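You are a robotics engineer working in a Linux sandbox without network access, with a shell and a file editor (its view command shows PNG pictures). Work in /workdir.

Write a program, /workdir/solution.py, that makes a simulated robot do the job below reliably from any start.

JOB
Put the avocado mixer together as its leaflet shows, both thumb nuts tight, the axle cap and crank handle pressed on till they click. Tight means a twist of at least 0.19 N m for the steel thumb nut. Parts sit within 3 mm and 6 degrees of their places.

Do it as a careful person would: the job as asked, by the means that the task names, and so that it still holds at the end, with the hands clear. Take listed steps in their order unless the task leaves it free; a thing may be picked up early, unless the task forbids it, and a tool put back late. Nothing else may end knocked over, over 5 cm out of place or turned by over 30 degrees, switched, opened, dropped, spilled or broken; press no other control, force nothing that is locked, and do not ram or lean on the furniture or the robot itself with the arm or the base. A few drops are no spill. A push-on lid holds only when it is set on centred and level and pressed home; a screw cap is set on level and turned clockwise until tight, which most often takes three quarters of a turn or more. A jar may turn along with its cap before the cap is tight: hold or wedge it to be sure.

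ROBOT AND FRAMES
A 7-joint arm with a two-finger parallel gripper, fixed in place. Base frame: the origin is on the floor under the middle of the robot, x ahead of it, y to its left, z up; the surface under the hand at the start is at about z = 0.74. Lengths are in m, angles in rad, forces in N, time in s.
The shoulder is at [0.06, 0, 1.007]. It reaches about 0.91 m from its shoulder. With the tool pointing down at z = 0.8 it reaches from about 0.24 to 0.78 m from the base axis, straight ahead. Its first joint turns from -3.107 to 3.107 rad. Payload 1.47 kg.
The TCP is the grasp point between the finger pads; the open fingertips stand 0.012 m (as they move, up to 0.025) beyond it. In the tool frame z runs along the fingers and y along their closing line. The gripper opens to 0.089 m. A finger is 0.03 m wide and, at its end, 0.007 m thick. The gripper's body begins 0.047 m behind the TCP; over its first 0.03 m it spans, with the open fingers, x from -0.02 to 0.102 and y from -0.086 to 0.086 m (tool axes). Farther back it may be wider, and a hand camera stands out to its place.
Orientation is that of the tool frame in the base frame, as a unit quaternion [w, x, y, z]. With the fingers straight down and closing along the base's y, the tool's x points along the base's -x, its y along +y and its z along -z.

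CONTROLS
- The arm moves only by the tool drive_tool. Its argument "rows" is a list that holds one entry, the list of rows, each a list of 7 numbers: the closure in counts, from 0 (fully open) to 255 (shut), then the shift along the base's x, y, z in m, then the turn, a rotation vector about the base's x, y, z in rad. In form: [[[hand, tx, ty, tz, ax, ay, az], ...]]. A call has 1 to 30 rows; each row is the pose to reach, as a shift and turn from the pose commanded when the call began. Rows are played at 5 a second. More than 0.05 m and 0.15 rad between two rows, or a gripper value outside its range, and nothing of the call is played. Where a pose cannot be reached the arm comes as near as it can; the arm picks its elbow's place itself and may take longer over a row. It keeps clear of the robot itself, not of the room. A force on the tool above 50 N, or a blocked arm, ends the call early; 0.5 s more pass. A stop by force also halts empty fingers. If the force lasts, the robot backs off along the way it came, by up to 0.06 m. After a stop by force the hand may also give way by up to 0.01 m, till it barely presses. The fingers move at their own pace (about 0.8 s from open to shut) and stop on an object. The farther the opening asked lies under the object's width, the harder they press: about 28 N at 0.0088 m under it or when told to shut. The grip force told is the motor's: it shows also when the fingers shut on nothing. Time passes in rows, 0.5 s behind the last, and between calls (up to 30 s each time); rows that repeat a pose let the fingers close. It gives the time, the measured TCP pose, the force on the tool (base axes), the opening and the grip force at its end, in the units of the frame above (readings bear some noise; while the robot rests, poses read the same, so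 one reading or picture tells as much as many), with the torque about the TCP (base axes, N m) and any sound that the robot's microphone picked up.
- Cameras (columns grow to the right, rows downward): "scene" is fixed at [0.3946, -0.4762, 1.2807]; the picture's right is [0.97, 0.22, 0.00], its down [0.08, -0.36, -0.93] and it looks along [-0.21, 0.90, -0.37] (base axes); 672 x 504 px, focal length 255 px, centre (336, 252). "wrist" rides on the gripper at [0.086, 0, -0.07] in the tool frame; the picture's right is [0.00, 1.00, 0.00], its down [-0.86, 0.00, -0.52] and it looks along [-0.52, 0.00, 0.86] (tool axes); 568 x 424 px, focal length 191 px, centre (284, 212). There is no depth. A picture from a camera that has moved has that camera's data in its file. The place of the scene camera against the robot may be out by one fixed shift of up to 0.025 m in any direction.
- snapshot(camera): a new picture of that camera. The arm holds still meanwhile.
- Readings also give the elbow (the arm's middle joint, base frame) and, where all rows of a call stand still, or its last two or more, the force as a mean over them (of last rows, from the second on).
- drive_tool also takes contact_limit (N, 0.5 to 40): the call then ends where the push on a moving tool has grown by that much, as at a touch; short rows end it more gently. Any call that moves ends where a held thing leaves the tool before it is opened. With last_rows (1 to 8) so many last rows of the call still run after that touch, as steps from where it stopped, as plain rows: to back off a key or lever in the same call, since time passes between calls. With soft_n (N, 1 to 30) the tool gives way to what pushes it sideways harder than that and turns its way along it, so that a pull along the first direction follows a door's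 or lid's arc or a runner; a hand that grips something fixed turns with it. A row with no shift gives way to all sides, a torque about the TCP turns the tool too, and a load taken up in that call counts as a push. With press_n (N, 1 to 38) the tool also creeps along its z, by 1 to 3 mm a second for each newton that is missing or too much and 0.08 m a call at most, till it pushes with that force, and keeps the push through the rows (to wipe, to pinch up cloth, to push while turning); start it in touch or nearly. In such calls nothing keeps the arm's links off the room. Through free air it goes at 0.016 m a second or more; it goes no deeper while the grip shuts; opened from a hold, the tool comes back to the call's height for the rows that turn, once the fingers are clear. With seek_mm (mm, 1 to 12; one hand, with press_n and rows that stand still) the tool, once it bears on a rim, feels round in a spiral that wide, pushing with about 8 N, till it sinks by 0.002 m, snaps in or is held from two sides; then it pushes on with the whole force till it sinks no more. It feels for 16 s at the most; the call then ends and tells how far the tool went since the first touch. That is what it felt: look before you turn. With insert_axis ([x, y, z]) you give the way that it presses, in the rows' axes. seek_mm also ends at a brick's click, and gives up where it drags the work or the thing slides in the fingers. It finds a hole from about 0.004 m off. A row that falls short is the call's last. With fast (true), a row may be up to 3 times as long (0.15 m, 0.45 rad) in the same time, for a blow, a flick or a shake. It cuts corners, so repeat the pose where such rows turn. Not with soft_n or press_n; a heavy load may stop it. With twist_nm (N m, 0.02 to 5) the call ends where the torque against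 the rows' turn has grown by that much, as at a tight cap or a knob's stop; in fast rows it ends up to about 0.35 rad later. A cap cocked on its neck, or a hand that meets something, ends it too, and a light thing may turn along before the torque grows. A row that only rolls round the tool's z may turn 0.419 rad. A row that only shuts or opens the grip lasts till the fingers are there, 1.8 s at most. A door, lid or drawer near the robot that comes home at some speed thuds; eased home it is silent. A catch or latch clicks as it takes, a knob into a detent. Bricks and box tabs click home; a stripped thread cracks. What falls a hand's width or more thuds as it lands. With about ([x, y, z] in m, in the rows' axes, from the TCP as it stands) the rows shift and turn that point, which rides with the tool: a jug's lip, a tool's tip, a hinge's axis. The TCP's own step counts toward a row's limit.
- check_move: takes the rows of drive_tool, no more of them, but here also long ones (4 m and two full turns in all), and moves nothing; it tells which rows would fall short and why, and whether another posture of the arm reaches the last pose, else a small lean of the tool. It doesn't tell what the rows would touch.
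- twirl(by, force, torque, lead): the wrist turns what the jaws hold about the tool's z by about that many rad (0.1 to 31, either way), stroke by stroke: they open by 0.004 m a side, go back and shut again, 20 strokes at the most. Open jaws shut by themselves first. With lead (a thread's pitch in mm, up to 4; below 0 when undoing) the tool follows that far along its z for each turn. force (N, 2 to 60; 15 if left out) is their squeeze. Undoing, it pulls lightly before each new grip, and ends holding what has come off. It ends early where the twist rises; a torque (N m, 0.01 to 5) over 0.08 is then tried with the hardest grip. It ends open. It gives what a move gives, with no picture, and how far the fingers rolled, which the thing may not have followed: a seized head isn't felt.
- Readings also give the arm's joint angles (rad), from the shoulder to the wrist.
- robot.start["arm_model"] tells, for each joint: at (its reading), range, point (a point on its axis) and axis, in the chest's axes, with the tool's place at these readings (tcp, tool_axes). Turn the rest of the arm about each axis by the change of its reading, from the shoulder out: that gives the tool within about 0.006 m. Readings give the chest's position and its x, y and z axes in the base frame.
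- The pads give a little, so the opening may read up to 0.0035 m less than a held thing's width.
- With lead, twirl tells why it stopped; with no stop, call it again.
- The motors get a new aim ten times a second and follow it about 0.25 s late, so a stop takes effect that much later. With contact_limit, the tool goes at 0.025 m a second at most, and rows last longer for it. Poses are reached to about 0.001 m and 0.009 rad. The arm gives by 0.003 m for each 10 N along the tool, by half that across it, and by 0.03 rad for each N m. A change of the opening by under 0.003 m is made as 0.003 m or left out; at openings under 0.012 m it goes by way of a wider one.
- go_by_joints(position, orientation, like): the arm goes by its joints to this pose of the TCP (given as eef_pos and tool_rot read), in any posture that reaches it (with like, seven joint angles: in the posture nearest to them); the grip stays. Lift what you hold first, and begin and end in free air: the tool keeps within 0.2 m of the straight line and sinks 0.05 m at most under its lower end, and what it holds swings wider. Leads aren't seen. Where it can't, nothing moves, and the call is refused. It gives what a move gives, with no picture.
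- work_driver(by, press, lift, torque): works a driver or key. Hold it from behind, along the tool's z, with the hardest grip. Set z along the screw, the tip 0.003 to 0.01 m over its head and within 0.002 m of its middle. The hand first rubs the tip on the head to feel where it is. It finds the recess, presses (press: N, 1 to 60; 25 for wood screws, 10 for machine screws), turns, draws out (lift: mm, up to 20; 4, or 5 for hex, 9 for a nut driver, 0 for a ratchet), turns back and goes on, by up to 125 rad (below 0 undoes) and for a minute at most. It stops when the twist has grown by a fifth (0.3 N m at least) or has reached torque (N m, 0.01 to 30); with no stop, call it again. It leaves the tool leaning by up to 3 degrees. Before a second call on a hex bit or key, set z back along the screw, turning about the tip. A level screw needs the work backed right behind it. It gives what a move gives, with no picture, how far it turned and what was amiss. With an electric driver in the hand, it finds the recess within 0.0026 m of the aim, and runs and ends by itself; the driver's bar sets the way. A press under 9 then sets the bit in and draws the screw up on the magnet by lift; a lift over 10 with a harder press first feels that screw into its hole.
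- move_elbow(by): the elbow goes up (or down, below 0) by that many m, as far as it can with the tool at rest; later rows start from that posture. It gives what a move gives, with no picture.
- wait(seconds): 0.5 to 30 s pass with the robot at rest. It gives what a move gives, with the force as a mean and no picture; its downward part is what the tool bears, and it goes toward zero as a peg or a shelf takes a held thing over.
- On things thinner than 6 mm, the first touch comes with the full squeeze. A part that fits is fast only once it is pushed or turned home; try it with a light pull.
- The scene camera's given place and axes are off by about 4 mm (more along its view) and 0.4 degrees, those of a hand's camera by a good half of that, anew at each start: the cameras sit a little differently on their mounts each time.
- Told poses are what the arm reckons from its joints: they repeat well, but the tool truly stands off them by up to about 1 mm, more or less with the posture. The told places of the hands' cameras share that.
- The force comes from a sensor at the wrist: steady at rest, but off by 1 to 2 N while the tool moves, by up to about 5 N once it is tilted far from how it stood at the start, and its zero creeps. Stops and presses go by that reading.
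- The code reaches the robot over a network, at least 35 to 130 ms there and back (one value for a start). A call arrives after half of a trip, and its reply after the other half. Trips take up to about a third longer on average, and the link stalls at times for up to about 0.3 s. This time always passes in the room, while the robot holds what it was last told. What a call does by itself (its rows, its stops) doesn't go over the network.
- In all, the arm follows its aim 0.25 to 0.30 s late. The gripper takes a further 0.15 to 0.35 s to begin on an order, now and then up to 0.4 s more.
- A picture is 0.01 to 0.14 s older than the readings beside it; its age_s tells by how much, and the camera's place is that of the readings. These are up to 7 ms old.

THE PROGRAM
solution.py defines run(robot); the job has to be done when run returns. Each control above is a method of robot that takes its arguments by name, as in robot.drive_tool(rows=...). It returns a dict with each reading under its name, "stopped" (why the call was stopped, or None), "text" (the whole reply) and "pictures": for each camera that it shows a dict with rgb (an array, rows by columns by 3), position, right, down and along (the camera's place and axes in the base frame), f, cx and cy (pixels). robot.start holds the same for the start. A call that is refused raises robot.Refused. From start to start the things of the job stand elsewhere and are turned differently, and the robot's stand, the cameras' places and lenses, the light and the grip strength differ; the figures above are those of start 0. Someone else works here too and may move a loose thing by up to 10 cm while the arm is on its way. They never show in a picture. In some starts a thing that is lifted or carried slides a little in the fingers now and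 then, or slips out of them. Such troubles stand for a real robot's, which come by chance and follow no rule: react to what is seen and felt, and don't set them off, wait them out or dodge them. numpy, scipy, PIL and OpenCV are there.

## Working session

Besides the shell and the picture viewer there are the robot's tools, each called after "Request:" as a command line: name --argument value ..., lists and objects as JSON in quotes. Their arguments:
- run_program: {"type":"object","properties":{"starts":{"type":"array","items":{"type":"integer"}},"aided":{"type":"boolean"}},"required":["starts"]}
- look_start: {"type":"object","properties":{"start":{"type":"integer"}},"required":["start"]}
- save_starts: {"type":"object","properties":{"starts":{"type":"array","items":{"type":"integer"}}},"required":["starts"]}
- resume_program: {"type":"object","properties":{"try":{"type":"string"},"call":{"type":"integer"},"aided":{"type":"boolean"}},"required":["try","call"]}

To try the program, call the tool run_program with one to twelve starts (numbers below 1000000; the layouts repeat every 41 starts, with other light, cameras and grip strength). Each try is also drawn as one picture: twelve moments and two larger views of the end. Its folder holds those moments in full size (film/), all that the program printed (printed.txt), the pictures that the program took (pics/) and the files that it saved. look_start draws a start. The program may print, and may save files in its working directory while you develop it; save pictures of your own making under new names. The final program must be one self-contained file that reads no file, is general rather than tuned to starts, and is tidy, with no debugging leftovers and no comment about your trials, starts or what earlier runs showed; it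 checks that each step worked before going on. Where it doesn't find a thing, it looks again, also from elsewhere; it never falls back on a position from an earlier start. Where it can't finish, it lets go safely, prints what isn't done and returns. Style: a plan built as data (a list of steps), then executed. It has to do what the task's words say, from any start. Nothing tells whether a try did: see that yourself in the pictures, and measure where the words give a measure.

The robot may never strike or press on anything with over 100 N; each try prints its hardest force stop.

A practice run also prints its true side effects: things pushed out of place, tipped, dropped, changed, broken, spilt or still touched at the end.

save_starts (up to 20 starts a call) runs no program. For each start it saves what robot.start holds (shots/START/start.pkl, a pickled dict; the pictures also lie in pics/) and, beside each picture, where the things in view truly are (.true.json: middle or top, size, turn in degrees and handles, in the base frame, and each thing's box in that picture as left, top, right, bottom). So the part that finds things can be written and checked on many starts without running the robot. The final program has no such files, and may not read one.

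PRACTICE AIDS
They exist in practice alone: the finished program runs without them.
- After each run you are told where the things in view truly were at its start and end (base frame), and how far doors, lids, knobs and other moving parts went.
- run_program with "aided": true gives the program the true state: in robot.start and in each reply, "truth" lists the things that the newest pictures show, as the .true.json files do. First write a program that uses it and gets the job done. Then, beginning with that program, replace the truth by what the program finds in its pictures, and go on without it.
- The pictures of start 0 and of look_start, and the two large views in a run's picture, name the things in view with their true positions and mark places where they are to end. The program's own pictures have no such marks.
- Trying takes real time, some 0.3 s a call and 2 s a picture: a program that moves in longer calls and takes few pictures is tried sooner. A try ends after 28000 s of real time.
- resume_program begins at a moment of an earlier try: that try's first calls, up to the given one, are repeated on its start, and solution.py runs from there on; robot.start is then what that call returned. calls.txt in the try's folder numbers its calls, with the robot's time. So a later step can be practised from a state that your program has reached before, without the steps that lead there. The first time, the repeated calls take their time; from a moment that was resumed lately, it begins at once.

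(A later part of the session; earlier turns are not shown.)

```bash
cd /workdir/dev/src; cat 10_base.py 20_shapes.py 25_parts.py
```

```text
"""Assembles the avocado mixer as its leaflet shows, guided by the hand camera and the wrist's force sensor."""
import itertools
from dataclasses import dataclass, field

import cv2
import numpy as np
from scipy import ndimage
from scipy.optimize import least_squares
from scipy.spatial.transform import Rotation

MM = 0.001
DEG = np.pi / 180
TABLE = 0.74
SHOULDER = np.array([0.06, 0.0, 1.007])
EX, EY, UP = np.eye(3)


# ---------------------------------------------------------------- geometry

def turn(vector):
    return cv2.Rodrigues(np.asarray(vector, float))[0]


def turn_vector(matrix):
    return Rotation.from_matrix(matrix).as_rotvec()


def unit(vector):
    return vector / max(np.linalg.norm(vector), 1e-12)


def wrap(angle, period=2 * np.pi):
    return (angle + period / 2) % period - period / 2


def heading(angle):
    return np.array([np.cos(angle), np.sin(angle), 0.0])


def bearing(vector):
    return float(np.arctan2(vector[1], vector[0]))


def azimuth(point):
    return bearing(point - SHOULDER)


def radius(point):
    return float(np.hypot(*(point - SHOULDER)[:2]))


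def flat(vector):
    return np.array([vector[0], vector[1], 0.0])


def at_height(point, z):
    return np.array([point[0], point[1], z])


def turn_between(a, b):
    """The smallest rotation that takes direction a to direction b."""
    axis = np.cross(a, b)
    if np.linalg.norm(axis) < 1e-9:
        axis = np.cross(a, EX if abs(a[0]) < 0.9 else EY) * 1e-9
    return turn(unit(axis) * np.arctan2(np.linalg.norm(axis), a @ b))


class Pose:
    """A place p and an orientation R."""

    def __init__(self, p=(0, 0, 0), R=None):
        self.p = np.array(p, float)
        self.R = np.eye(3) if R is None else np.array(R, float)

    def __matmul__(self, other):
        return Pose(self.p + self.R @ other.p, self.R @ other.R)

    def __call__(self, points):
        return np.asarray(points, float) @ self.R.T + self.p

    def inverse(self):
        return Pose(-self.p @ self.R, self.R.T)

    def shifted(self, shift):
        return Pose(self.p + shift, self.R)

    def turned(self, vector, pivot=None):
        rotation = turn(vector)
        pivot = self.p if pivot is None else pivot
        return Pose(pivot + rotation @ (self.p - pivot), rotation @ self.R)

    def towards(self, other, share):
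        return Pose(self.p + share * (other.p - self.p), turn(share * turn_vector(other.R @ self.R.T)) @ self.R)

    def angle_to(self, other):
        return float(np.linalg.norm(turn_vector(other.R @ self.R.T)))

    @property
    def axis(self):
        return self.R[:, 2]

    @property
    def yaw(self):
        return bearing(self.R[:, 0])

    @property
    def tilt(self):
        return float(np.arccos(np.clip(self.R[2, 2], -1, 1)))


def upright(point, yaw=0.0):
    return Pose(point, turn(UP * yaw))


def pointing_down(point, yaw, pitch=0.0):
    """A tool pose with the camera's side towards yaw; a positive pitch raises the camera."""
    side = heading(yaw)
    return Pose(point, np.array([side, np.cross(-UP, side), -UP]).T @ turn(EY * pitch))


# ---------------------------------------------------------------- shapes (sizes in mm)

def circle(r, z, x=0.0, count=24):
    angles = np.arange(count) * 2 * np.pi / count
    return np.stack([x + r * np.cos(angles), r * np.sin(angles), np.full(count, z)], 1) * MM


def hexagon(across_flats, z, phase=0.0):
    return circle(across_flats / np.sqrt(3), z, count=6) @ turn(UP * phase).T


def rectangle(x0, x1, y0, y1, z):
    return np.array([[x0, y0, z], [x1, y0, z], [x1, y1, z], [x0, y1, z]]) * MM


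@dataclass
class Block:
    """A convex solid between two rings of corners. Edges count with their weight in a fit."""
    low: np.ndarray
    high: np.ndarray
    weight: float = 1.0

    def __post_init__(self):
        self.round = len(self.low) > 8
        normals = np.cross(np.roll(self.low, -1, 0) - self.low, self.high - self.low)
        normals /= np.linalg.norm(normals, axis=1, keepdims=True)
        self.normals = np.vstack([normals, -UP, UP])
        self.offsets = np.r_[(normals * self.low).sum(1), -self.low[0, 2], self.high[0, 2]]

    def hides(self, points, eye, margin):
        """Whether the block, grown by margin, lies between each point and the eye."""
        depth = self.offsets + margin - points @ self.normals.T
        rate = (eye - points) @ self.normals.T
        with np.errstate(divide="ignore", invalid="ignore"):
            crossing = depth / rate
        enter = np.where(rate < 0, crossing, 0.0).max(1).clip(0)
        leave = np.where(rate > 0, crossing, 1.0).min(1).clip(None, 1)
        return enter < leave

    def distance(self, points):
        """About how far each point lies outside the block."""
        return (points @ self.normals.T - self.offsets).max(1)

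    def contour(self, eye):
        """The lines where a round block's wall turns away from the eye."""
        (a, ra), (b, rb) = [(ring.mean(0), np.linalg.norm(ring[0] - ring.mean(0))) for ring in (self.low, self.high)]
        ratio = (ra + (rb - ra) * (eye[2] - a[2]) / (b[2] - a[2])) / max(np.hypot(*(eye - a)[:2]), 1e-6)
        if abs(ratio) >= 1:
            return []
        sides = [heading(bearing(eye - a) + sign * np.arccos(ratio)) for sign in (1, -1)]
        return [(a + ra * side, b + rb * side) for side in sides]


def lathe(*profile, x=0.0, weight=1.0):
    """Round blocks along a profile of (radius, height) points."""
    return [Block(circle(*a, x), circle(*b, x), weight) for a, b in zip(profile, profile[1:]) if b[1] > a[1]]


def box(x0, x1, y0, y1, z0, z1, weight=1.0):
    return [Block(rectangle(x0, x1, y0, y1, z0), rectangle(x0, x1, y0, y1, z1), weight)]


def hex_bar(across_flats, z0, z1, top=None, phase=0.0):
    return [Block(hexagon(across_flats, z0, phase), hexagon(top or across_flats, z1, phase))]


def along_line(a, b, spacing):
    count = max(2, round(np.linalg.norm(b - a) / spacing))
    shares = (np.arange(count)[:, None] + 0.5) / count
    return a + shares * (b - a), np.tile(unit(b - a), (count, 1))


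def along_ring(ring, spacing):
    if len(ring) <= 8:
        sides = [along_line(a, b, spacing) for a, b in zip(ring, np.roll(ring, -1, 0))]
        return tuple(np.vstack(column) for column in zip(*sides))
    centre = ring.mean(0)
    r = np.linalg.norm(ring[0] - centre)
    spokes = circle(1000, 0, count=max(16, round(2 * np.pi * r / spacing)))
    return centre + r * spokes, np.cross(UP, spokes)


class Shape:
    """A part as convex blocks, and the rims of its holes."""

    def __init__(self, blocks, rims=(), spacing=1.5):
        self.blocks, self.rims, self.spacing = blocks, list(rims), spacing * MM
        rings = [(rim, 1.5) for rim in rims]
        for block in blocks:
            for ring in (block.low, block.high):
                if not any(ring.shape == known.shape and np.allclose(ring, known) for known, _ in rings):
                    rings.append((ring, block.weight))
        self.lines = [(*along_ring(ring, self.spacing), weight) for ring, weight in rings]
        self.lines += [(*along_line(a, b, self.spacing), block.weight)
                       for block in blocks if not block.round for a, b in zip(block.low, block.high)]
        self.corners = np.vstack([ring for block in blocks for ring in (block.low, block.high)])
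        self.skin = np.vstack([self.corners] + [points[::3] for points, _, _ in self.lines])
        self.height = self.corners[:, 2].max()
        self.peak = self.corners[self.corners[:, 2] == self.height].mean(0)
        self.middle = (self.corners.min(0) + self.corners.max(0)) / 2
        self.size = np.linalg.norm(self.corners - self.middle, axis=1).max()

    def hides(self, points, eye, margin):
        return np.any([block.hides(points, eye, margin) for block in self.blocks], 0)

    def distance(self, points):
        return np.min([block.distance(points) for block in self.blocks], 0)

    def edges(self, eye):
        """Points, tangents and weights of the edges that the eye sees, all in the part's frame."""
        lines = self.lines + [(*along_line(a, b, self.spacing), block.weight)
                              for block in self.blocks if block.round for a, b in block.contour(eye)]
        points, tangents = (np.vstack([line[i] for line in lines]) for i in (0, 1))
        weights = np.concatenate([np.full(len(line[0]), line[2]) for line in lines])
        seen = (weights > 0) & ~self.hides(points, eye, -0.15 * MM)
        return points[seen], tangents[seen], weights[seen]


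# ---------------------------------------------------------------- the parts (sizes in mm, origin under the middle)

POST = 100
RACK = 15
ALL_ROUND = tuple(range(0, 360, 15))
ROUND, HEX, HALF, FULL = 0.0, 60 * DEG, 180 * DEG, 360 * DEG


@dataclass
class Grip:
    """Where the pads meet a part: the point between them, their distance, and the least z that they may reach.
    closings lists the directions (deg) in which they may close; a round part takes any."""
    centre: tuple
    width: float
    floor: float
    closings: tuple = ALL_ROUND


@dataclass(eq=False)
class Part:
    """A thing on the table.

    period: the turn after which it looks the same.
    grips: how it is held for fitting; spare: other grips, to set it upright.
    rests: the (roll, pitch) in deg at which it can lie; unless it comes in a holder, it is picked up from the first.
    levels: the heights besides the table's at which it can lie.
    bulk: the room that it takes, where that is more than its shape shows.
    home: the holder in which it comes, and its place there.
    seat: its place on the stand, once it is there.
    absent: spots where it was looked for in vain."""
    name: str
    colour: str
    shape: Shape
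    period: float
    grips: tuple = ()
    rests: tuple = ((0, 0),)
    spare: tuple = ()
    levels: tuple = (10,)
    bulk: Shape = None
    home: tuple = None
    pose: Pose = None
    seat: Pose = None
    handled: bool = False
    absent: list = field(default_factory=list)

    def __post_init__(self):
        self.bulk = self.bulk or self.shape

    @property
    def middle(self):
        return self.pose(self.shape.middle)

    @property
    def top(self):
        return self.pose(self.shape.peak)


def stand_shape():
    posts = [lathe((7, 14.4), (7, 112), (4, 112), (4, 180), (2.8, 182), x=x, weight=0.5) for x in (-POST, POST)]
    return Shape(box(-115.3, 115.3, -59.5, 59.5, 0, 14.4) + posts[0] + posts[1], [circle(39.3, 14.4)], 3)


def bar_shape(half_width, height, holes):
    return Shape(box(-114, 114, -half_width, half_width, 0, height), [circle(r, height, x) for x, r in holes], 2)


def bored(blocks, outline, size):
    """A shape with a hole through it along z."""
    return Shape(blocks, [outline(size, 0), outline(size, blocks[-1].high[0, 2] / MM)], 1)


def wheel(r, z0, z1):
    return lathe((r, z0), (r, z1), weight=0.3)


def leaning(*pitches):
    return tuple((0, pitch) for pitch in pitches)


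def make_parts():
    sides, ends, flats = (90, 270), (0, 180), tuple(range(0, 360, 60))
    board = Shape(box(-100, 100, -62, 62, 0, 10), spacing=3)
    pins = [box(x - r, x + r, y - r, y + r, 10, 28)[0]
            for x, y, r in ((58, 33, 3), (-80, -31, 3), (14, -29, 3), (72, -29, 3), (-36, -34, 8), (-32, 27, 3))]
    bowl = Shape(lathe((39, 0), (56, 38), (58, 76)), [circle(55.1, 76)], 3)
    rim = [Grip(56.2 * heading(angle * DEG) + 68 * UP, 3, 50, (angle, angle + 180)) for angle in ALL_ROUND]
    paddle = Shape(lathe((8.2, 0), (8.2, 58), (4.8, 58), (4.8, 118)) + box(-46, 46, -2.6, 2.6, 46, 50.5)
                   + box(-32, 32, -2.6, 2.6, 1, 5, weight=0.5)
                   + hex_bar(8.66, 118, 137, phase=30 * DEG) + hex_bar(8.66, 137, 140, 5.5, 30 * DEG))
    guard = Shape(lathe((13, 0), (13, 23)), [circle(6.1, 23), circle(6.1, 0), circle(60, 8)])
    deck = bar_shape(22, 12, [(-POST, 4.4), (0, 8.3), (32, 4.2), (64, 4.2), (POST, 4.4)])
    plate = bar_shape(17, 6, [(-POST, 4.4), (32, 4.6), (64, 5.5), (POST, 4.4)])
    bushing = bored(lathe((8, 0), (8, 10), (11, 10), (11, 18)), circle, 5.1)
    short_axle = Shape(lathe((3, 0), (4, 1), (4, 52), (3, 53)), [], 1)
    crank_axle = Shape(lathe((4, 0), (4, 10)) + hex_bar(8.66, 10, 80, phase=30 * DEG) + lathe((3, 80), (3, 90), (2.2, 91)), [], 1)
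    small = bored(wheel(10.3, 0, 8) + lathe((8, 8), (8, 21)), hexagon, 9.1)
    double = bored(lathe((8, 0), (8, 8)) + wheel(22.3, 8, 16) + wheel(10.3, 16, 26) + lathe((8, 26), (8, 36.5)), circle, 4.1)
    drive = bored(lathe((8, 0), (8, 18)) + wheel(22.3, 18, 26) + lathe((8, 26), (8, 36.5)), hexagon, 9.1)
    sleeve = bored(lathe((8.5, 0), (8.5, 38)), circle, 5.06)
    nut = bored(lathe((8.9, 0), (8.9, 4.5), (13, 4.5), (13, 13.3)), circle, 4.1)
    crank = Shape(lathe((10, 0), (10, 26)) + box(5, 61.4, -7.4, 7.4, 18.5, 25.3)
                  + lathe((3.9, 25.3), (3.9, 40.5), (2.9, 42), x=52, weight=0.5), [hexagon(9, 26), hexagon(9, 0)], 1)
    handle = Shape(lathe((9.9, 0), (12.8, 34), (8.7, 40)), [circle(4.1, 0)], 1)
    cap = Shape(lathe((9, 0), (9, 12.7), (7.15, 15.4)), [circle(3.1, 0)], 1)
    parts = [
        Part("stand", "green", stand_shape(), HALF, levels=()),
        Part("peg board", "wood", board, HALF, levels=(), bulk=Shape(board.blocks + pins)),
        Part("gear deck", "green", deck, FULL, [Grip((0, 0, 7), 44, 2, sides)], levels=(RACK,)),
        Part("top plate", "steel", plate, FULL, [Grip((0, 0, 3), 34, -2, sides)], levels=(RACK,)),
        Part("bowl", "cream", bowl, ROUND, rim, levels=()),
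        Part("splash guard", "green", guard, ROUND, [Grip((0, 0, 16), 26, 10)],
             bulk=Shape(guard.blocks + lathe((60, 0), (60, 9)))),
        Part("axle block", "wood", Shape(box(-42, 42, -18, 18, 0, 15), spacing=2), HALF, levels=()),
        Part("paddle", "steel", paddle, HALF, [Grip((0, 0, 129), 8.66, 120, flats)], ((92, 0),),
             home=("peg board", (-32, 27, 10))),
        Part("crank axle", "steel", crank_axle, HEX, [Grip((0, 0, 71), 8.66, 60, flats)], leaning(90),
             home=("axle block", (24, 0, 6))),
        Part("short axle", "steel", short_axle, ROUND, [Grip((0, 0, 44), 8, 33)], leaning(90),
             home=("axle block", (-24, 0, 6))),
        Part("double gear", "yellow", double, ROUND, [Grip((0, 0, 32), 16, 27.5)], leaning(0, 31, 50, 123, 180),
             [Grip((0, 0, 12), 43, 2)]),
        Part("drive gear", "blue", drive, HEX, [Grip((0, 0, 32), 16, 27.5)], leaning(0, 30, 53, 143, 180),
             [Grip((0, 0, 22), 43, 2)]),
        Part("crank arm", "black", crank, FULL, [Grip((0, 0, 17), 20, 8, sides)],
             ((0, 19), (0, 0), (90, 0), (-90, 0), (180, -17)), [Grip((25.7, 0, 22), 71.4, 2, ends)]),
        Part("handle", "brown", handle, ROUND, [Grip((0, 0, 32), 25.6, 22)], leaning(0, 85, 180)),
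        Part("cap", "red", cap, ROUND, [Grip((0, 0, 8), 18, 2.5)], leaning(0, 90, 180)),
        Part("small gear", "red", small, HEX, [Grip((0, 0, 16), 16, 10)], leaning(0, 95, 180)),
        Part("bushing", "yellow", bushing, ROUND, [Grip((0, 0, 14), 22, 11.5)], leaning(0, 85, 180)),
        Part("first sleeve", "black", sleeve, ROUND, [Grip((0, 0, 29), 17, 22)], leaning(0, 90)),
        Part("second sleeve", "black", sleeve, ROUND, [Grip((0, 0, 29), 17, 22)], leaning(0, 90)),
        Part("first nut", "steel", nut, ROUND, [Grip((0, 0, 9), 26, 2.5)], leaning(0, 90, 180)),
        Part("second nut", "steel", nut, ROUND, [Grip((0, 0, 9), 26, 2.5)], leaning(0, 90, 180)),
    ]
    return {part.name: part for part in parts}
```

```bash
cd /workdir/dev/src; cat 30_vision.py 35_finder.py
```

```text
# ---------------------------------------------------------------- pictures and fitting

def ramp(values, none, full):
    return np.clip((values - none) / (full - none), 0, 1)


def colour_maps(rgb):
    """How much each pixel looks like each of the colours that matter, with the blue table as the standard."""
    r, g, b = np.log(rgb + 6).transpose(2, 0, 1)
    x, y, light = r - g, b - g, np.maximum(np.maximum(r, g), b)
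    bluish = (x - y < -0.28) & (x - y > -0.7) & (y > 0.1) & (b > np.log(80))
    if bluish.mean() > 0.02:
        x, y = x - np.median(x[bluish]) - 0.2, y - np.median(y[bluish]) + 0.27
    light = light - (np.median(light[bluish]) if bluish.mean() > 0.02 else np.log(160))
    warm = x - y
    green = ramp(x, -0.08, -0.18) * ramp(y, 0.12, 0.03)
    plain = ramp(warm, -0.34, -0.22) * (1 - green)
    maps = {
        "table": ramp(warm, -0.22, -0.32) * ramp(warm, -0.78, -0.66) * ramp(light, -0.85, -0.6) * ramp(y, 0.06, 0.14),
        "green": green,
        "blue": ramp(warm, -0.62, -0.8),
        "yellow": ramp(y, -0.2, -0.4) * ramp(x, -0.15, -0.05) * ramp(x, 0.5, 0.35),
        "red": ramp(x, 0.2, 0.45) * ramp(y, -0.3, -0.1),
        "brown": ramp(x, 0.03, 0.15) * ramp(x, 0.9, 0.6) * ramp(y, -0.45, -0.3) * ramp(light, 0.05, -0.15),
        "black": ramp(light - 1.2 * warm, 0.05, -0.2) * ramp(light, -0.1, -0.25) * ramp(np.abs(warm + 0.27), 0.38, 0.25),
        "steel": plain * ramp(warm, 0.15, 0.06) * ramp(light, -0.7, -0.45),
        "cream": plain * ramp(warm, 0.45, 0.3) * ramp(light, -0.5, -0.25),
        "wood": ramp(warm, -0.02, 0.1) * ramp(warm, 0.75, 0.55) * ramp(light, -0.6, -0.35) * (1 - green),
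    }
    return {name: (255 * share).astype(np.uint8) for name, share in maps.items()}


class View:
    """A picture with its camera's pose (x right, y down, z ahead) and the things that may hide others in it."""

    def __init__(self, picture, correction=Pose(), screens=()):
        self.told = Pose(picture["position"], np.array([picture[key] for key in ("right", "down", "along")]).T)
        self.told.R = Rotation.from_matrix(self.told.R).as_matrix()
        self.pose = self.told @ correction
        self.f = picture["f"]
        self.centre = np.array([picture["cx"], picture["cy"]]) - 0.5
        self.smooth = cv2.GaussianBlur(np.asarray(picture["rgb"])[..., :3].astype(np.float32), (0, 0), 0.6)
        self.colours = colour_maps(self.smooth)
        self.clear = 1 - self.outline(screens)
        self.clear[[0, -1]] = self.clear[:, [0, -1]] = 0

    def pixels(self, points):
        local = (points - self.pose.p) @ self.pose.R
        return self.centre + self.f * local[..., :2] / np.maximum(local[..., 2:], 1e-3)

    def outline(self, things):
        """The pixels that these shapes cover in their poses."""
        mask = np.zeros(self.smooth.shape[:2], np.uint8)
        for shape, pose in things:
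            for block in shape.blocks:
                corners = self.pixels(pose(np.vstack([block.low, block.high]))).clip(-2000, 2000)
                cv2.fillConvexPoly(mask, cv2.convexHull(np.round(16 * corners).astype(np.int32)), 1, shift=4)
        return mask

    def sample(self, pixels, image=None):
        image = self.smooth if image is None else image
        rows = np.asarray(pixels, np.float32).reshape(len(pixels), -1, 2)
        values = cv2.remap(image, rows, None, cv2.INTER_LINEAR, borderMode=cv2.BORDER_REPLICATE)
        return values.reshape(pixels.shape[:-1] + image.shape[2:])

    def open_to(self, points, others=()):
        """Whether each point lies in the picture with nothing known in front of it."""
        seen = self.sample(self.pixels(points), self.clear) > 0
        for shape, pose in others:
            back = pose.inverse()
            seen &= ~shape.hides(back(points), back(self.pose.p), 0.3 * MM)
        return seen

    def edges(self, shape, pose, others=()):
        """A shape's visible edge points (its own frame), their normals in the picture and their weights."""
        points, tangents, weights = shape.edges(pose.inverse()(self.pose.p))
        if not len(points):
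            return points, points[:, :2], weights
        world = pose(points)
        steps = self.pixels(world + 0.1 * MM * tangents @ pose.R.T) - self.pixels(world)
        lengths = np.linalg.norm(steps, axis=1)
        weights = weights * np.minimum(1, lengths * shape.spacing / (0.1 * MM) / 1.5)
        seen = self.open_to(world, others) & (lengths > 1e-3)
        return points[seen], (steps[seen] / lengths[seen, None])[:, ::-1] * (1, -1), weights[seen]

    def contrast(self, pixels, normals):
        """How clearly an edge with these normals passes through these pixels, from 0 to 1."""
        along = normals[..., ::-1] * (1, -1)
        across, lengthwise = (np.linalg.norm(self.sample(pixels + step) - self.sample(pixels - step), axis=-1)
                              for step in (0.8 * normals, 0.8 * along))
        strength = np.maximum(across - lengthwise, 0)
        return strength / (strength + 18)

    def nearest_edges(self, pixels, normals, reach):
        """The distance along each normal to the likeliest edge, and how much it can be trusted."""
        offsets = np.arange(-reach - 1, reach + 1.01, 0.5)
        line = pixels[:, None] + offsets[:, None] * normals[:, None]
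        along = 0.8 * (normals[:, ::-1] * (1, -1))[:, None]
        profile = (self.sample(line) + self.sample(line + along) + self.sample(line - along)) / 3
        slope = np.linalg.norm(profile[:, 2:] - profile[:, :-2], axis=-1)
        before, middle, after = slope[:, :-2], slope[:, 1:-1], slope[:, 2:]
        worth = np.sqrt(middle) * np.exp(-0.5 * (offsets[2:-2] / (0.7 * reach)) ** 2)
        best = np.argmax(np.where((middle >= before) & (middle > after), worth, 0), 1)
        before, middle, after = (row[np.arange(len(best)), best] for row in (before, middle, after))
        peak = (middle >= before) & (middle > after)
        fine = 0.25 * (before - after) / np.minimum(before - 2 * middle + after, -1e-6)
        return offsets[2:-2][best] + fine.clip(-0.25, 0.25), peak * middle ** 2 / (middle ** 2 + 12 ** 2)


def agreement(shape, pose, views, others=(), shifts=None):
    """How well a shape's edges lie on those of the pictures, for the pose or for each shift of it."""
    moves = np.zeros((1, 3)) if shifts is None else shifts
    total, count = np.zeros(len(moves)), 1e-9
    for view in views:
        points, normals, weights = view.edges(shape, pose, others)
        if len(points):
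            total += view.contrast(view.pixels(pose(points) + moves[:, None]), normals) @ weights
            count += weights.sum()
    return total[0] / count if shifts is None else total / count


def pulls(view, shape, pose, others, reach):
    """For each visible edge point: its place, the pixels it gains per metre, the pixels it lacks, and its weight."""
    points, normals, weights = view.edges(shape, pose, others)
    world = pose(points)
    if not len(points):
        return world, world, weights, weights
    pixels = view.pixels(world)
    gaps, trust = view.nearest_edges(pixels, normals, reach)
    rates = np.stack([((view.pixels(world + 1e-5 * e) - pixels) * normals).sum(1) / 1e-5 for e in np.eye(3)], 1)
    return world, rates, gaps, trust * weights


def robust_step(equations, gone, reach):
    """The step that closes the gaps, held back towards the first guess and heedless of strays."""
    rows, gaps, trust = (np.concatenate(column) for column in zip(*equations))
    step = np.zeros(len(gone))
    for _ in range(4):
        weights = trust / (1 + ((gaps - rows @ step) / (0.35 * reach)) ** 2)
        step = np.linalg.solve(rows.T * weights @ rows + np.eye(len(gone)), rows.T @ (weights * gaps) - gone)
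    return step


def refine(shape, pose, views, spread, others=(), pivot=None, axes=np.eye(3), reaches=(4, 3, 2, 1.5, 1.5)):
    """Pulls a pose onto the pictures' edges. spread: how far it may shift along (mm) and turn about (deg) the axes."""
    pivot = shape.middle if pivot is None else pivot
    basis = np.kron(np.eye(2), axes) * spread * np.repeat([MM, DEG], 3)
    gone = np.zeros(6)
    for reach in reaches:
        centre = pose(pivot)
        equations = []
        for view in views:
            world, rates, gaps, trust = pulls(view, shape, pose, others, reach)
            equations.append((np.hstack([rates, np.cross(world - centre, rates)]) @ basis, gaps, trust))
        step = robust_step(equations, gone, reach)
        gone += step
        move = basis @ step
        pose = pose.turned(move[3:], centre).shifted(move[:3])
    return pose


def calibrate(things, views):
    """The camera's offset from its told place, by things whose poses are known roughly.
    things lists (shape, pose, spread), with the spread as in refine."""
    spreads = np.concatenate([np.repeat([2.5 * MM, 0.004], 3)] + [spread * np.repeat([MM, DEG], 3) for *_, spread in things])
    poses, gone = [pose for _, pose, _ in things], np.zeros(len(spreads))
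    for reach in (6, 5, 4, 3, 2, 2, 1.5, 1.5):
        equations = []
        for view, (k, (shape, *_)) in itertools.product(views, enumerate(things)):
            world, rates, gaps, trust = pulls(view, shape, poses[k], (), reach)
            rows = np.zeros((len(world), len(spreads)))
            rows[:, :6] = np.hstack([-rates @ view.pose.R, -np.cross(world - view.pose.p, rates) @ view.pose.R])
            rows[:, 6 * k + 6:6 * k + 12] = np.hstack([rates, np.cross(world - poses[k].p, rates)])
            equations.append((rows * spreads, gaps, trust))
        step = robust_step(equations, gone, reach)
        gone += step
        poses = [pose.turned(move[3:]).shifted(move[:3]) for pose, move in zip(poses, (step * spreads).reshape(-1, 6)[1:])]
        correction = Pose((gone * spreads)[:3], turn((gone * spreads)[3:6]))
        for view in views:
            view.pose = view.told @ correction
    return correction


def grid(reach, step, first=EX, second=EY):
    """Shifts on a square grid within a circle."""
    ticks = np.arange(-int(reach / step), int(reach / step) + 1) * step
    a, b = (part.ravel() for part in np.meshgrid(ticks, ticks))
    inside = np.hypot(a, b) <= reach + 1e-9
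    return a[inside, None] * first + b[inside, None] * second


def slide(shape, poses, views, shifts, others=()):
    """The best of these poses under all these shifts."""
    scores = np.array([agreement(shape, pose, views, others, shifts) for pose in poses])
    i, j = np.unravel_index(np.argmax(scores), scores.shape)
    return poses[i].shifted(shifts[j])


# ---------------------------------------------------------------- finding parts

class Chart:
    """A square grid of cells over the table; the first index runs along x."""

    def __init__(self, centre, reach, step):
        self.step, self.side = step, 2 * int(reach / step) + 1
        self.corner = flat(centre) - step * (self.side // 2) * (EX + EY)

    def cells(self, points):
        return np.round((points[..., :2] - self.corner[:2]) / self.step).clip(0, self.side - 1).astype(np.int32)

    def places(self):
        ticks = np.arange(self.side, dtype=np.float32) * self.step
        return self.corner.astype(np.float32) + np.stack(np.meshgrid(ticks, ticks, 0, indexing="ij"), -1)[:, :, 0]

    def around(self, centre, reach):
        mask = np.zeros((self.side, self.side), np.uint8)
        return cv2.circle(mask, self.cells(centre)[::-1].tolist(), round(reach / self.step), 1, -1) > 0

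    def read(self, layer, points):
        cells = self.cells(points)
        return layer[cells[..., 0], cells[..., 1]]

    def project(self, view, image, z):
        """An image of a view as it falls on the level z."""
        lens = np.array([[view.f, 0, view.centre[0]], [0, view.f, view.centre[1]], [0, 0, 1]])
        plane = np.array([EY * self.step, EX * self.step, at_height(self.corner, z) - view.pose.p]).T
        return cv2.warpPerspective(image, lens @ view.pose.R.T @ plane, (self.side, self.side),
                                   flags=cv2.INTER_LINEAR | cv2.WARP_INVERSE_MAP)

    def nearness(self, view):
        """A weight for each cell that grows with the size at which the view shows it."""
        rays = self.places() + (UP * TABLE - view.pose.p).astype(np.float32)
        return (rays @ view.pose.axis.astype(np.float32) > 0) / np.square(rays).sum(-1)

    def shares(self, views, colour, levels):
        """For each level, how much the views that see a cell show that colour there."""
        sums = np.zeros((len(levels), self.side, self.side, 2), np.float32)
        for view in views:
            weight = self.nearness(view)[..., None]
            image = np.dstack([view.colours[colour] * view.clear, 255 * view.clear])
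            for layer, z in zip(sums, levels):
                layer += weight * self.project(view, image, z)
        return sums[..., 0] / (sums[..., 1] + 1e-3)


WORLD = Chart(SHOULDER, 0.98, 2 * MM)


def probes(shape, rotation, step):
    """For a shape that lies so turned on the level zero: its pose, points inside it and points just beside it."""
    corners = shape.corners @ rotation.T
    low, high = corners.min(0), corners.max(0)
    ticks = [np.arange(low[i] - 3 * step, high[i] + 3 * step, step / 2) for i in (0, 1)]
    levels = low[2] + np.arange(1, np.clip(round((high[2] - low[2]) / step), 1, 14) + 1) * step - step / 2
    lattice = np.stack(np.meshgrid(*ticks, levels, indexing="ij"), -1)
    distance = shape.distance(lattice.reshape(-1, 3) @ rotation).reshape(lattice.shape[:-1])
    beside = (distance > 0.8 * step) & (distance < 2.2 * step) & (distance.min(2, keepdims=True) > 0.8 * step)
    inside = lattice[distance < max(-0.3 * step, distance.min() / 2)]
    anchor = at_height(inside[np.argmin(np.linalg.norm(inside - np.median(inside, 0), axis=1))], low[2])
    chance = np.random.default_rng(0)
    return Pose(-anchor, rotation), *(chance.permutation(points)[:60] - anchor for points in (inside, lattice[beside]))


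def guesses(part, views, centre, reach, levels):
    """Rough poses of a part within reach of a point, the likeliest first, by where the views show its colour.
    levels holds, for each height at which it may rest, the cells of the world where it may."""
    step = float(np.clip(part.shape.size / 14, 2 * MM if reach < 0.05 else 3 * MM, 6 * MM))
    layouts = [probes(part.shape, lying(*rest), step) for rest in part.rests]
    everything = np.vstack([points for _, *both in layouts for points in both])
    chart = Chart(centre, reach + np.hypot(*everything[:, :2].T).max() + 3 * step, step)
    depth = int((everything[:, 2].max() + max(levels) - min(levels)) / step) + 2
    volume = chart.shares(views, part.colour, min(levels) + step * (np.arange(depth) + 0.5))
    places = chart.places()
    searched = {level: chart.around(centre, reach) & WORLD.read(cells, places) for level, cells in levels.items()}
    found = []
    for (rest, inside, beside), level in itertools.product(layouts, levels):
        lift = round((level - min(levels)) / step)
        axial = inside[np.argmin(np.hypot(*inside[:, :2].T))]
        cells = np.flatnonzero(searched[level] & (volume[lift + int(axial[2] / step)] > 0.25))
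        spots = places.reshape(-1, 3)[cells]
        span = FULL if 0.1 < rest.tilt < 3 else part.period if part.period > HEX else 1e-3
        for yaw in np.arange(0, span if len(cells) else 0, min(20 * DEG, 2 * step / part.shape.size)):
            scores = 0
            for sign, points in ((1, inside), (-1, beside)):
                i, j, k = np.round(points @ turn(UP * yaw).T / step - (0, 0, 0.5)).astype(int).T
                scores += sign * volume.ravel()[cells[:, None] + ((k + lift) * chart.side + i) * chart.side + j].mean(1)
            for _ in range(5):
                best = np.argmax(scores)
                found.append((float(scores[best]), upright(at_height(spots[best], level), yaw) @ rest))
                scores[np.linalg.norm(spots - spots[best], axis=1) < 0.02] = -1
    return sorted((entry for entry in found if entry[0] > 0.1), key=lambda entry: -entry[0])


def alike(part, a, b, distance, angle):
    """Whether two poses of a part are about the same, its symmetry aside."""
    between = a.inverse() @ b
    return (np.linalg.norm(a(part.shape.middle) - b(part.shape.middle)) < distance and between.tilt < angle
            and (part.period <= HEX or abs(wrap(between.yaw, part.period)) < angle))


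def distinct(part, ranked, spots):
    """The best guesses at so many spots, with two at the most for each way of lying there."""
    groups = []
    for score, pose in ranked:
        group = next((group for group in groups if alike(part, pose, group[0], 0.9 * part.shape.size + 5 * MM, FULL)), None)
        if group is None and len(groups) < spots and score > 0.5 * ranked[0][0]:
            groups.append([pose])
        elif group and score > 0.3 * ranked[0][0]:
            kin = [other for other in group if np.allclose(other.R[2], pose.R[2])]
            if len(kin) < 2 and not any(alike(part, pose, other, 0.4 * part.shape.size, 50 * DEG) for other in kin):
                group.append(pose)
    return [pose for group in groups for pose in group]


def best_views(views, point, count):
    seeing = [view for view in views if view.open_to(point[None])[0]]
    return sorted(seeing, key=lambda view: np.linalg.norm(view.pose.p - point))[:count]


def filling(part, pose, views):
    """How much more of the part's colour, and less of the table's, the views show within its outline than round it."""
    sums = np.full((2, 3), 1e-9)
    for view in views:
        inside = view.outline([(part.shape, pose)])
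        width = max(2, round(5 * MM * view.f / np.linalg.norm(pose.p - view.pose.p)))
        for row, mask in zip(sums, (inside, cv2.dilate(inside, np.ones((2 * width + 1,) * 2, np.uint8)) - inside)):
            shown = (mask & view.clear) > 0
            row += view.colours[part.colour][shown].sum(), view.colours["table"][shown].sum(), 255 * shown.sum()
    own, table = sums[0, :2] / sums[0, 2] - sums[1, :2] / sums[1, 2]
    return float(np.sqrt(max(own, 0) * (0.35 + 0.65 * max(-table, 0))))


def likeness(part, pose, views, others):
    """How well a pose fits the views in edges and colour; parts are more often found the way they come."""
    usual = abs(pose.tilt - np.hypot(*part.rests[0]) * DEG) < 10 * DEG
    return agreement(part.shape, pose, views, others) * filling(part, pose, views) * (1 if usual else 0.93)


def settle(part, pose, views, others):
    """Pulls a rough pose of a resting part onto the edges."""
    lean = 8 if 0.1 < pose.tilt < 3 else 2 if part.period == FULL else 0.01
    spin = 12 if part.period > HEX or lean == 8 else 0.01
    reach = min(0.4 * part.shape.size, 0.4 * part.shape.height + 3 * MM, 32 * MM)
    pose = slide(part.shape, [pose], views, grid(reach, min(reach / 4, 3 * MM)), others)
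    return refine(part.shape, pose, views, (4, 4, min(lean, 1), lean, lean, spin), others, reaches=(4, 3, 2, 1.5))


def lying(roll, pitch):
    return turn(EY * pitch * DEG) @ turn(EX * roll * DEG)


def best_phase(part, pose, views, others):
    """A hexagonal part's pose, turned about its axis to where the corners show."""
    if part.period != HEX:
        return pose
    turns = [pose.turned(pose.axis * angle * DEG) for angle in range(-30, 30, 5)]
    return slide(part.shape, turns, views, grid(0.6 * MM, 0.3 * MM), others)


def measure(part, pose, views, others, levels):
    """The exact pose of a resting part; one that seems to stand flat is taken to do so."""
    shape, spin = part.shape, 5 if part.period else 0.01
    pose = refine(shape, pose, views, (2, 2, 2, 5, 5, spin), others, axes=pose.R)
    pose = best_phase(part, pose, views, others)
    pose = refine(shape, pose, views, (1, 1, 1, 3, 3, spin), others, axes=pose.R, reaches=(2, 1.5, 1.5))
    if abs(pose.axis[2]) < np.cos(8 * DEG):
        return pose
    level = pose.turned(turn_vector(turn_between(pose.axis, UP * np.sign(pose.axis[2]))), pose(shape.middle))
    lowest = level(shape.corners)[:, 2].min()
    level = level.shifted(UP * (min(levels, key=lambda z: abs(z - lowest)) - lowest))
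    level = refine(shape, level, views, (2, 2, 0.001, 0.001, 0.001, spin), others, reaches=(2, 1.5, 1.5))
    return level if agreement(shape, level, views, others) > 0.9 * agreement(shape, pose, views, others) else pose


def matches(part, views, centre, reach, levels, others, spots):
    """Poses of a part that fit the views, as (likeness, pose), the best first."""
    found = []
    for pose in distinct(part, guesses(part, views, centre, reach, levels), spots):
        chosen = best_views(views, pose(part.shape.middle), 3)
        if chosen:
            pose = settle(part, pose, chosen, nearby(others, pose.p))
            found.append((likeness(part, pose, chosen, nearby(others, pose.p)), pose))
    return sorted(found, key=lambda entry: -entry[0])


def nearby(things, point):
    return [(shape, pose) for shape, pose in things if np.linalg.norm(pose(shape.middle) - point) < shape.size + 0.06]
```

```bash
cd /workdir/dev/src; cat 40_arm.py 45_relief.py 50_bench.py 55_pilot.py
```

```text
# ---------------------------------------------------------------- the arm

class Trouble(Exception):
    """Something did not go as planned; the step may be tried again."""


FULL_OPENING = 88.8 * MM
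UPPER_ARM, FOREARM = 0.298, 0.351
ARM_REACH = 0.640
WRIST_RANGE = 2.7
CEILING = 1.15
DOWN_STIFFNESS, SIDE_STIFFNESS = 3300, 6700


def fingertip(opening):
    """How far the fingertips stand beyond the TCP."""
    return np.sqrt(0.054 ** 2 - (opening / 2 - 0.009) ** 2) - 0.0286


def hand_shape(opening):
    """The fingers and the gripper's body in the tool frame."""
    half, tip = opening / 2 / MM, fingertip(opening) / MM
    blocks = box(-28, 28, -53, 53, -155, -47)
    for side in (1, -1):
        for thickness, z0, z1 in ((7, tip - 15, tip), (15, tip - 50, tip - 15), (46, tip - 85, tip - 42)):
            blocks += box(-15.5, 15.5, *sorted((side * half, side * (half + thickness))), z0, z1)
    return Shape(blocks, spacing=6)


def lean_of(tool):
    """The rotation that leans a tool from straight down, and its yaw before that."""
    lean = turn_between(-UP, tool.axis)
    return lean, bearing(lean.T @ tool.R[:, 0])


def wrist_turn(tool):
    return wrap(lean_of(tool)[1] - azimuth(tool.p))


def wrist_centre(tool):
    return tool.p - 0.247 * tool.axis - 0.076 * lean_of(tool)[0] @ heading(azimuth(tool.p))


def stretch(tool):
    return np.linalg.norm(wrist_centre(tool) - SHOULDER)


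def reachable(tool):
    return 0.17 < stretch(tool) < ARM_REACH and abs(wrist_turn(tool)) < WRIST_RANGE


def line(start, goal, step=0.045, swing=0.14):
    count = int(max(1, np.ceil(np.linalg.norm(goal.p - start.p) / step), np.ceil(start.angle_to(goal) / swing)))
    return [start.towards(goal, (i + 1) / count) for i in range(count)]


def arc(start, goal):
    """Poses round the shoulder that keep the last joint within its range."""
    def polar(tool):
        return np.r_[azimuth(tool.p), radius(tool.p), tool.p[2], wrist_turn(tool),
                     turn_vector(lean_of(tool)[0]) @ turn(UP * azimuth(tool.p))]

    a, b = polar(start), polar(goal)
    change = np.abs(b - a)
    count = int(max(1, np.ceil(np.linalg.norm(change[:3] * (max(a[1], b[1]), 1, 1)) / 0.046),
                    np.ceil((change[0] + change[3] + 1.5 * np.linalg.norm(change[4:])) / 0.14)))
    poses = []
    for az, r, z, roll, *lean in np.linspace(a, b, count + 1)[1:]:
        level = pointing_down(at_height(SHOULDER + r * heading(az), z), az + roll)
        poses.append(level.turned(turn(UP * az) @ lean))
    return poses


def within_reach(tool):
    """The pose, drawn in as far as the reach asks."""
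    while stretch(tool) > ARM_REACH and radius(tool.p) > 0.3:
        tool = tool.shifted(-0.004 * heading(azimuth(tool.p)))
    return tool


def climb(tool, height):
    """Poses straight up to that height, as far as the reach allows."""
    count = int(np.ceil(max(0, height - tool.p[2]) / 0.035))
    return [within_reach(Pose(at_height(tool.p, z), tool.R)) for z in np.linspace(tool.p[2], height, count + 1)[1:]]


class Arm:
    """Drives the tool to absolute poses and keeps track of the pose last commanded."""

    def __init__(self, robot):
        self.robot = robot
        self.closure = self.settled = self.clicks = 0
        self.holding = False
        self.read(robot.start)
        self.aim = self.here

    def read(self, reply):
        w, x, y, z = reply["tool_rot"]
        self.reply, self.stop = reply, str(reply.get("stopped") or "")
        self.here = Pose(reply["eef_pos"], Rotation.from_quat([x, y, z, w]).as_matrix())
        self.opening = reply["gripper_width"]
        self.force = np.array(reply.get("mean force", reply["wrist_force"]))
        self.clicks += "click" in reply.get("text", "")
        return reply

    def play(self, poses, **options):
        """Plays poses as rows. Returns whether all of them were reached."""
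        for first in range(0, len(poses), 30):
            chunk, start = poses[first:first + 30], self.aim
            rows = [[self.closure, *map(float, pose.p - start.p), *map(float, turn_vector(pose.R @ start.R.T))]
                    for pose in chunk]
            reply = self.read(self.robot.drive_tool(rows=[rows], **options))
            self.aim = chunk[-1]
            if self.stop or "short by" in reply["text"] or "press_n" in options:
                self.aim = self.stopped_at([start, *chunk]) if "row's line" in self.stop else self.here
                self.settled = 0
                if self.holding and "left the tool" in self.stop:
                    raise Trouble("the part slipped out of the fingers")
                return False
        return True

    def stopped_at(self, path):
        nearest = []
        for a, b in zip(path, path[1:]):
            way = np.r_[b.p - a.p, 0.05 * turn_vector(b.R @ a.R.T)]
            gone = np.r_[self.here.p - a.p, 0.05 * turn_vector(self.here.R @ a.R.T)]
            share = np.clip(gone @ way / max(way @ way, 1e-12), 0, 1)
            nearest.append((np.linalg.norm(gone - share * way), a.towards(b, share)))
        return min(nearest, key=lambda entry: entry[0])[1]

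    def line(self, goal, step=0.045, swing=0.14):
        return line(self.aim, goal, step, swing)

    def follow(self, poses):
        """A move through free air. Its end tells more of the commanded pose, which is in doubt after a stop."""
        if not self.play(poses) and (self.stop or np.linalg.norm(self.here.p - poses[-1].p) > 4 * MM
                                     or self.here.angle_to(poses[-1]) > 0.05):
            raise Trouble(f"the arm did not get there ({self.stop or 'out of reach'})")
        self.settled += 1
        slack = np.linalg.norm(self.here.p - self.aim.p) > 2 * MM or self.here.angle_to(self.aim) > 0.015
        self.aim = self.aim.towards(self.here, 0.7 if slack else max(0.12, 1 / (self.settled + 1)))

    def move(self, goal):
        self.follow(self.line(goal))

    def touch(self, goal, force):
        """Goes towards the goal until the push grows by that force. Returns whether it got there."""
        return self.play(self.line(goal, 5 * MM, 0.05), contact_limit=force)

    def lift(self, height):
        """Straight up, gently, and as far as the reach allows."""
        goal = self.aim.shifted(UP * height)
        for _ in range(3):
            if self.touch(goal, 15) or "left the tool" not in self.stop:
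                break

    def push(self, force, zero):
        """One step towards pressing down with that force and none to the side."""
        load = self.force - zero
        step = 0.8 * flat(load) / SIDE_STIFFNESS - UP * (force - load[2]) / DOWN_STIFFNESS
        self.play([self.aim.shifted(step / 2)] + [self.aim.shifted(step)] * 4)

    def order_opening(self, opening):
        """The fingers will go to that opening with the next move."""
        self.closure = int(np.clip(round((89.5 * MM - opening) / (0.353 * MM)), 0, 255))
        self.opening = opening

    def set_opening(self, opening):
        self.order_opening(opening)
        self.play([self.aim])

    def rest(self, seconds=0.5):
        self.read(self.robot.wait(seconds=seconds))
        return self.force

    def raise_elbow(self):
        if abs(self.reply["joint angles"][2]) > 0.5:
            try:
                self.read(self.robot.move_elbow(by=0.2))
            except self.robot.Refused:
                pass


# ---------------------------------------------------------------- room for the hand

def disc(r):
    return cv2.getStructuringElement(cv2.MORPH_ELLIPSE, (2 * r + 1, 2 * r + 1))


def box_skin(x0, x1, y0, y1, z0, z1, spacing):
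    """Points all over a box's faces."""
    ticks = [np.linspace(a, b, int(np.ceil(abs(b - a) / spacing)) + 1) for a, b in ((x0, x1), (y0, y1), (z0, z1))]
    points = np.stack(np.meshgrid(*ticks), -1).reshape(-1, 3)
    return points[((points == (x0, y0, z0)) | (points == (x1, y1, z1))).any(1)] * MM


BODY_SKIN = np.vstack([box_skin(-29, 29, -54, 54, -120, -47, 9), box_skin(28, 112, -17, 17, -112, -64, 9),
                       box_skin(-60, -28, -22, 22, -130, -83, 11), box_skin(-40, 40, -40, 40, -290, -120, 16)])


def finger_skin(opening):
    half, tip = opening / 2 / MM, fingertip(opening) / MM
    sections = ((0, 7, tip - 15, tip, 3.8), (0, 15, tip - 50, tip - 15, 5), (0, 32, tip - 62, tip - 45, 8),
                (0, 48, tip - 88, tip - 62, 8))
    return np.vstack([box_skin(-15, 15, side * (half + a), side * (half + b), z0, z1, spacing)
                      for side in (1, -1) for a, b, z0, z1, spacing in sections])


def hand_skin(*openings):
    return np.vstack([BODY_SKIN, *map(finger_skin, openings)])


def forearm_skin(tool):
    """Points under the wrist and the forearm, with the elbow up."""
    wrist = wrist_centre(tool)
    span = min(np.linalg.norm(wrist - SHOULDER), UPPER_ARM + FOREARM)
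    back = unit(SHOULDER - wrist)
    side = unit(np.cross(back, UP))
    bend = np.arccos(np.clip((span ** 2 + FOREARM ** 2 - UPPER_ARM ** 2) / (2 * span * FOREARM), -1, 1))
    spine = wrist + np.arange(-0.03, 0.26, 0.03)[:, None] * (turn(side * bend) @ back)
    return np.vstack([spine + 0.055 * (np.sin(a) * side - np.cos(a) * UP) for a in (-1.2, -0.6, 0, 0.6, 1.2)])


def footprint(corners):
    return cv2.convexHull(WORLD.cells(corners)[:, ::-1])


def distance_to(mask):
    return cv2.distanceTransform(np.uint8(mask == 0), cv2.DIST_L2, 5) * WORLD.step


def covered(things):
    mask = np.zeros((WORLD.side, WORLD.side), np.uint8)
    for shape, pose in things:
        for block in shape.blocks:
            cv2.fillConvexPoly(mask, footprint(pose(np.vstack([block.low, block.high]))), 1)
    return mask


def sky(views, things, levels):
    """For each level, the cells through which some view sees bare table or one of the things."""
    empty = np.zeros((len(levels), WORLD.side, WORLD.side), bool)
    for view in views:
        bare = np.uint8(view.colours["table"] > 128) | cv2.dilate(view.outline(things), disc(2))
        bare = cv2.morphologyEx(bare * view.clear, cv2.MORPH_OPEN, disc(2))
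        near = WORLD.nearness(view) > 0.65 ** -2
        for layer, level in zip(empty, levels):
            layer |= near & (WORLD.project(view, bare, TABLE + level) > 0)
    return empty


def table_top(views):
    """The cells within the outline of the blue table."""
    blue = cv2.morphologyEx(np.uint8(WORLD.shares(views, "table", [TABLE])[0] > 0.5), cv2.MORPH_OPEN, disc(3))
    _, labels, stats, _ = cv2.connectedComponentsWithStats(blue)
    areas = stats[1:, cv2.CC_STAT_AREA]
    top = np.zeros_like(blue)
    if len(areas):
        pieces = np.isin(labels, 1 + np.flatnonzero(areas > 0.1 * areas.max()))
        cv2.fillConvexPoly(top, cv2.convexHull(cv2.findNonZero(np.uint8(pieces))), 1)
    return top > 0


def depth_behind(mask):
    """How far each cell of a mask lies behind the mask's edge, as seen from the robot."""
    half = WORLD.side // 2
    polar = cv2.warpPolar(np.uint8(mask), (half, 1440), (half, half), half, cv2.WARP_FILL_OUTLIERS)
    steps = np.arange(half, dtype=np.float32)
    runs = steps - np.maximum.accumulate(np.where(polar > 0, 0, steps), 1)
    return WORLD.step * cv2.warpPolar(runs, mask.shape, (half, half), half, cv2.WARP_INVERSE_MAP | cv2.WARP_FILL_OUTLIERS)


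def carve(views, things, top):
    """The heights of all that isn't among the things. What hides the table behind it is taken to lean back."""
    levels = np.array([0, 8, 16, 28, 45, 65, 90, 120, 160, 210, 270]) * MM
    heights, solid = np.zeros(top.shape, np.float32), top
    for empty, level in zip(sky(views, things, levels[:-1]), levels[1:]):
        solid = solid & ~empty
        heights[solid] = level
    heights = cv2.morphologyEx(heights, cv2.MORPH_OPEN, disc(1))
    return TABLE + np.minimum(heights, np.maximum(0.065, 1.8 * depth_behind(heights > 0)))


class Relief:
    """The heights of all that stands on the table: of the known things exactly, and of everything grown by two margins."""

    def __init__(self, things, ground):
        self.exact = np.full_like(ground, TABLE)
        tops = [pose(np.vstack([block.low, block.high])) for shape, pose in things for block in shape.blocks]
        for corners in sorted(tops, key=lambda points: points[:, 2].max()):
            cv2.fillConvexPoly(self.exact, footprint(corners), float(corners[:, 2].max()))
        self.near = np.maximum(cv2.dilate(self.exact, disc(2)), ground)
        self.wide = cv2.dilate(self.near, disc(7))
        self.ground = ground

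    @staticmethod
    def depth(layer, points):
        """How far the deepest of the points lies under a layer's top."""
        return float((WORLD.read(layer, points) - points[:, 2]).max())

    def crowding(self, points):
        """Zero for points in the clear, about one for points close to something, ten or more where they hit it."""
        depths = [self.depth(layer, points) / MM for layer in (self.exact, self.ground, self.near, self.wide)]
        return float(np.clip(np.array(depths) / (1, 10, 4, 20), 0, (5, 6, 1.5, 1)) @ (10, 1, 1, 1))


# ---------------------------------------------------------------- what is known of the table

class Bench:
    """The parts with their poses, and the lie of the land round them."""

    def __init__(self):
        self.parts = make_parts()
        self.stand = self.parts["stand"]
        self.top = self.bare = self.searched = np.ones((WORLD.side, WORLD.side), bool)
        self.ground = np.full(self.top.shape, TABLE, np.float32)

    def known(self, *skipped):
        return [part for part in self.parts.values() if part.pose and part not in skipped]

    def bulks(self, *skipped):
        return [(part.bulk, part.pose) for part in self.known(*skipped)]

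    def screens(self, part):
        """The things that may hide some of a part."""
        return [(other.shape, other.pose) for other in self.known(part) if other.name != "bowl"]

    def relief(self, *skipped):
        return Relief(self.bulks(*skipped), self.ground)

    def note_table(self, views):
        """Limits the search for parts to the table top, a little overhang and what can be reached."""
        self.top = table_top(views)
        self.bare = sky(views, [], [0])[0] & self.top
        self.searched = (distance_to(self.top) < 0.03) & (distance_to(self.bare) < 0.075) & WORLD.around(SHOULDER, 0.92)

    def note_ground(self, views):
        """Maps what is no part. Where the table shows neither bare nor under a part, there is at least a low rack."""
        standing = [(shape, pose) for shape, pose in self.bulks() if pose(shape.corners)[:, 2].min() < TABLE + 5 * MM]
        self.bare |= cv2.dilate(covered(standing), disc(4)).astype(bool) & self.top
        self.bare = cv2.morphologyEx(np.uint8(self.bare), cv2.MORPH_CLOSE, disc(2)) > 0
        self.ground = carve(views, self.bulks(), self.top)
        self.ground[self.top & ~self.bare & (self.ground < TABLE + RACK * MM)] = TABLE + RACK * MM

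    def room(self, *skipped):
        """How far each cell lies from anything but bare table."""
        return distance_to(~self.bare | (covered(self.bulks(*skipped)) > 0))

    def clashes(self, part, pose):
        """Whether a part so posed would lie within another thing."""
        points = pose((part.shape.corners[::5] + part.shape.middle) / 2)
        inside = [shape.distance(other.inverse()(points)) < 1 * MM for shape, other in nearby(self.bulks(part), pose.p)]
        return bool(inside) and np.any(inside, 0).mean() > 0.3

    def levels(self, part, centre, reach):
        """The heights at which a part may rest near a point, each with the cells where it may."""
        tops = self.relief(part).exact
        slack = disc(4)
        levels = {TABLE: self.searched & (cv2.erode(tops, slack) == TABLE)}
        for level in TABLE + np.array(part.levels) * MM:
            support = np.abs(tops - level) < 2 * MM if level != TABLE + RACK * MM else ~self.bare & (tops == TABLE)
            levels[level] = self.searched & (cv2.dilate(np.uint8(support), slack) > 0)
        wanted = WORLD.around(centre, reach)
        for spot in part.absent:
            wanted &= ~WORLD.around(spot, max(20 * MM, 0.7 * part.shape.size))
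        return {level: cells & wanted for level, cells in levels.items() if level == TABLE or cells[wanted].any()}

    def search(self, part, views, centre, reach, spots=7):
        """The best (likeness, pose) of a part within reach of a point, clear of the other things."""
        found = matches(part, views, centre, reach, self.levels(part, centre, reach), self.screens(part), spots)
        return next((entry for entry in found if not self.clashes(part, entry[1])), (0, None))

    def move_stand(self, pose):
        """Notes a new pose of the stand, with all that is fitted to it."""
        shift = pose @ self.stand.pose.inverse()
        for part in self.known():
            if part.seat or part is self.stand:
                part.pose = shift @ part.pose

    def guests(self, holder):
        return [part for part in self.parts.values() if part.home and part.home[0] == holder.name and not part.handled]

    def fill_holder(self, holder, views):
        """Turns a holder the way round in which its parts show in their places, and notes them there."""
        guests, options = self.guests(holder), []
        for pose in (holder.pose, holder.pose.turned(UP * HALF)):
            places = [upright(pose(np.array(guest.home[1]) * MM), pose.yaw) for guest in guests]
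            fits = [agreement(guest.shape, place, best_views(views, place.p, 4), shifts=grid(3 * MM, 1 * MM)).max()
                    for guest, place in zip(guests, places)]
            options.append((sum(fits), pose, places))
        _, holder.pose, places = max(options, key=lambda option: option[0])
        for guest, place in zip(guests, places):
            guest.pose = place

    def find_missing(self, views, centre, reach):
        for part in self.parts.values():
            if part.pose is None and (part.handled or not part.home):
                score, pose = self.search(part, views, centre, reach)
                if score > 0.08:
                    part.pose = pose
                    if self.guests(part):
                        self.fill_holder(part, views)


class Pilot:
    """Takes the hand, and the part in it, over all that stands on the table."""

    def __init__(self, arm, bench):
        self.arm, self.bench = arm, bench
        self.part = self.hold = None

    def carry(self, part, hold=None):
        """Notes the part in the fingers, or None, and its pose in the tool frame."""
        self.part, self.hold, self.arm.holding = part, hold, part is not None

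    def skin(self):
        return np.vstack([hand_skin(self.arm.opening)] + ([self.hold(self.part.bulk.skin)] if self.part else []))

    def clear_height(self, poses):
        relief, skin = self.bench.relief(), self.skin()
        return max(pose.p[2] + relief.depth(relief.wide, np.vstack([pose(skin), forearm_skin(pose)])) for pose in poses) + 12 * MM

    def route(self, goal):
        """The way up to a safe height and round to the goal, and the way down to it."""
        start = self.arm.aim
        height = min(start.p[2], goal.p[2])
        up, down = [start], [goal]
        for _ in range(2):
            height = min(max(height, self.clear_height([up[-1]] + arc(up[-1], down[-1]))), CEILING)
            up, down = [start] + climb(start, height), [goal] + climb(goal, height)
        return up[1:] + [within_reach(pose) for pose in arc(up[-1], down[-1])], down[-2::-1]

    def go(self, goal):
        across, down = self.route(goal)
        self.arm.follow(across + down)

    def go_over(self, goal):
        self.arm.follow(self.route(goal)[0])
        self.arm.raise_elbow()
```

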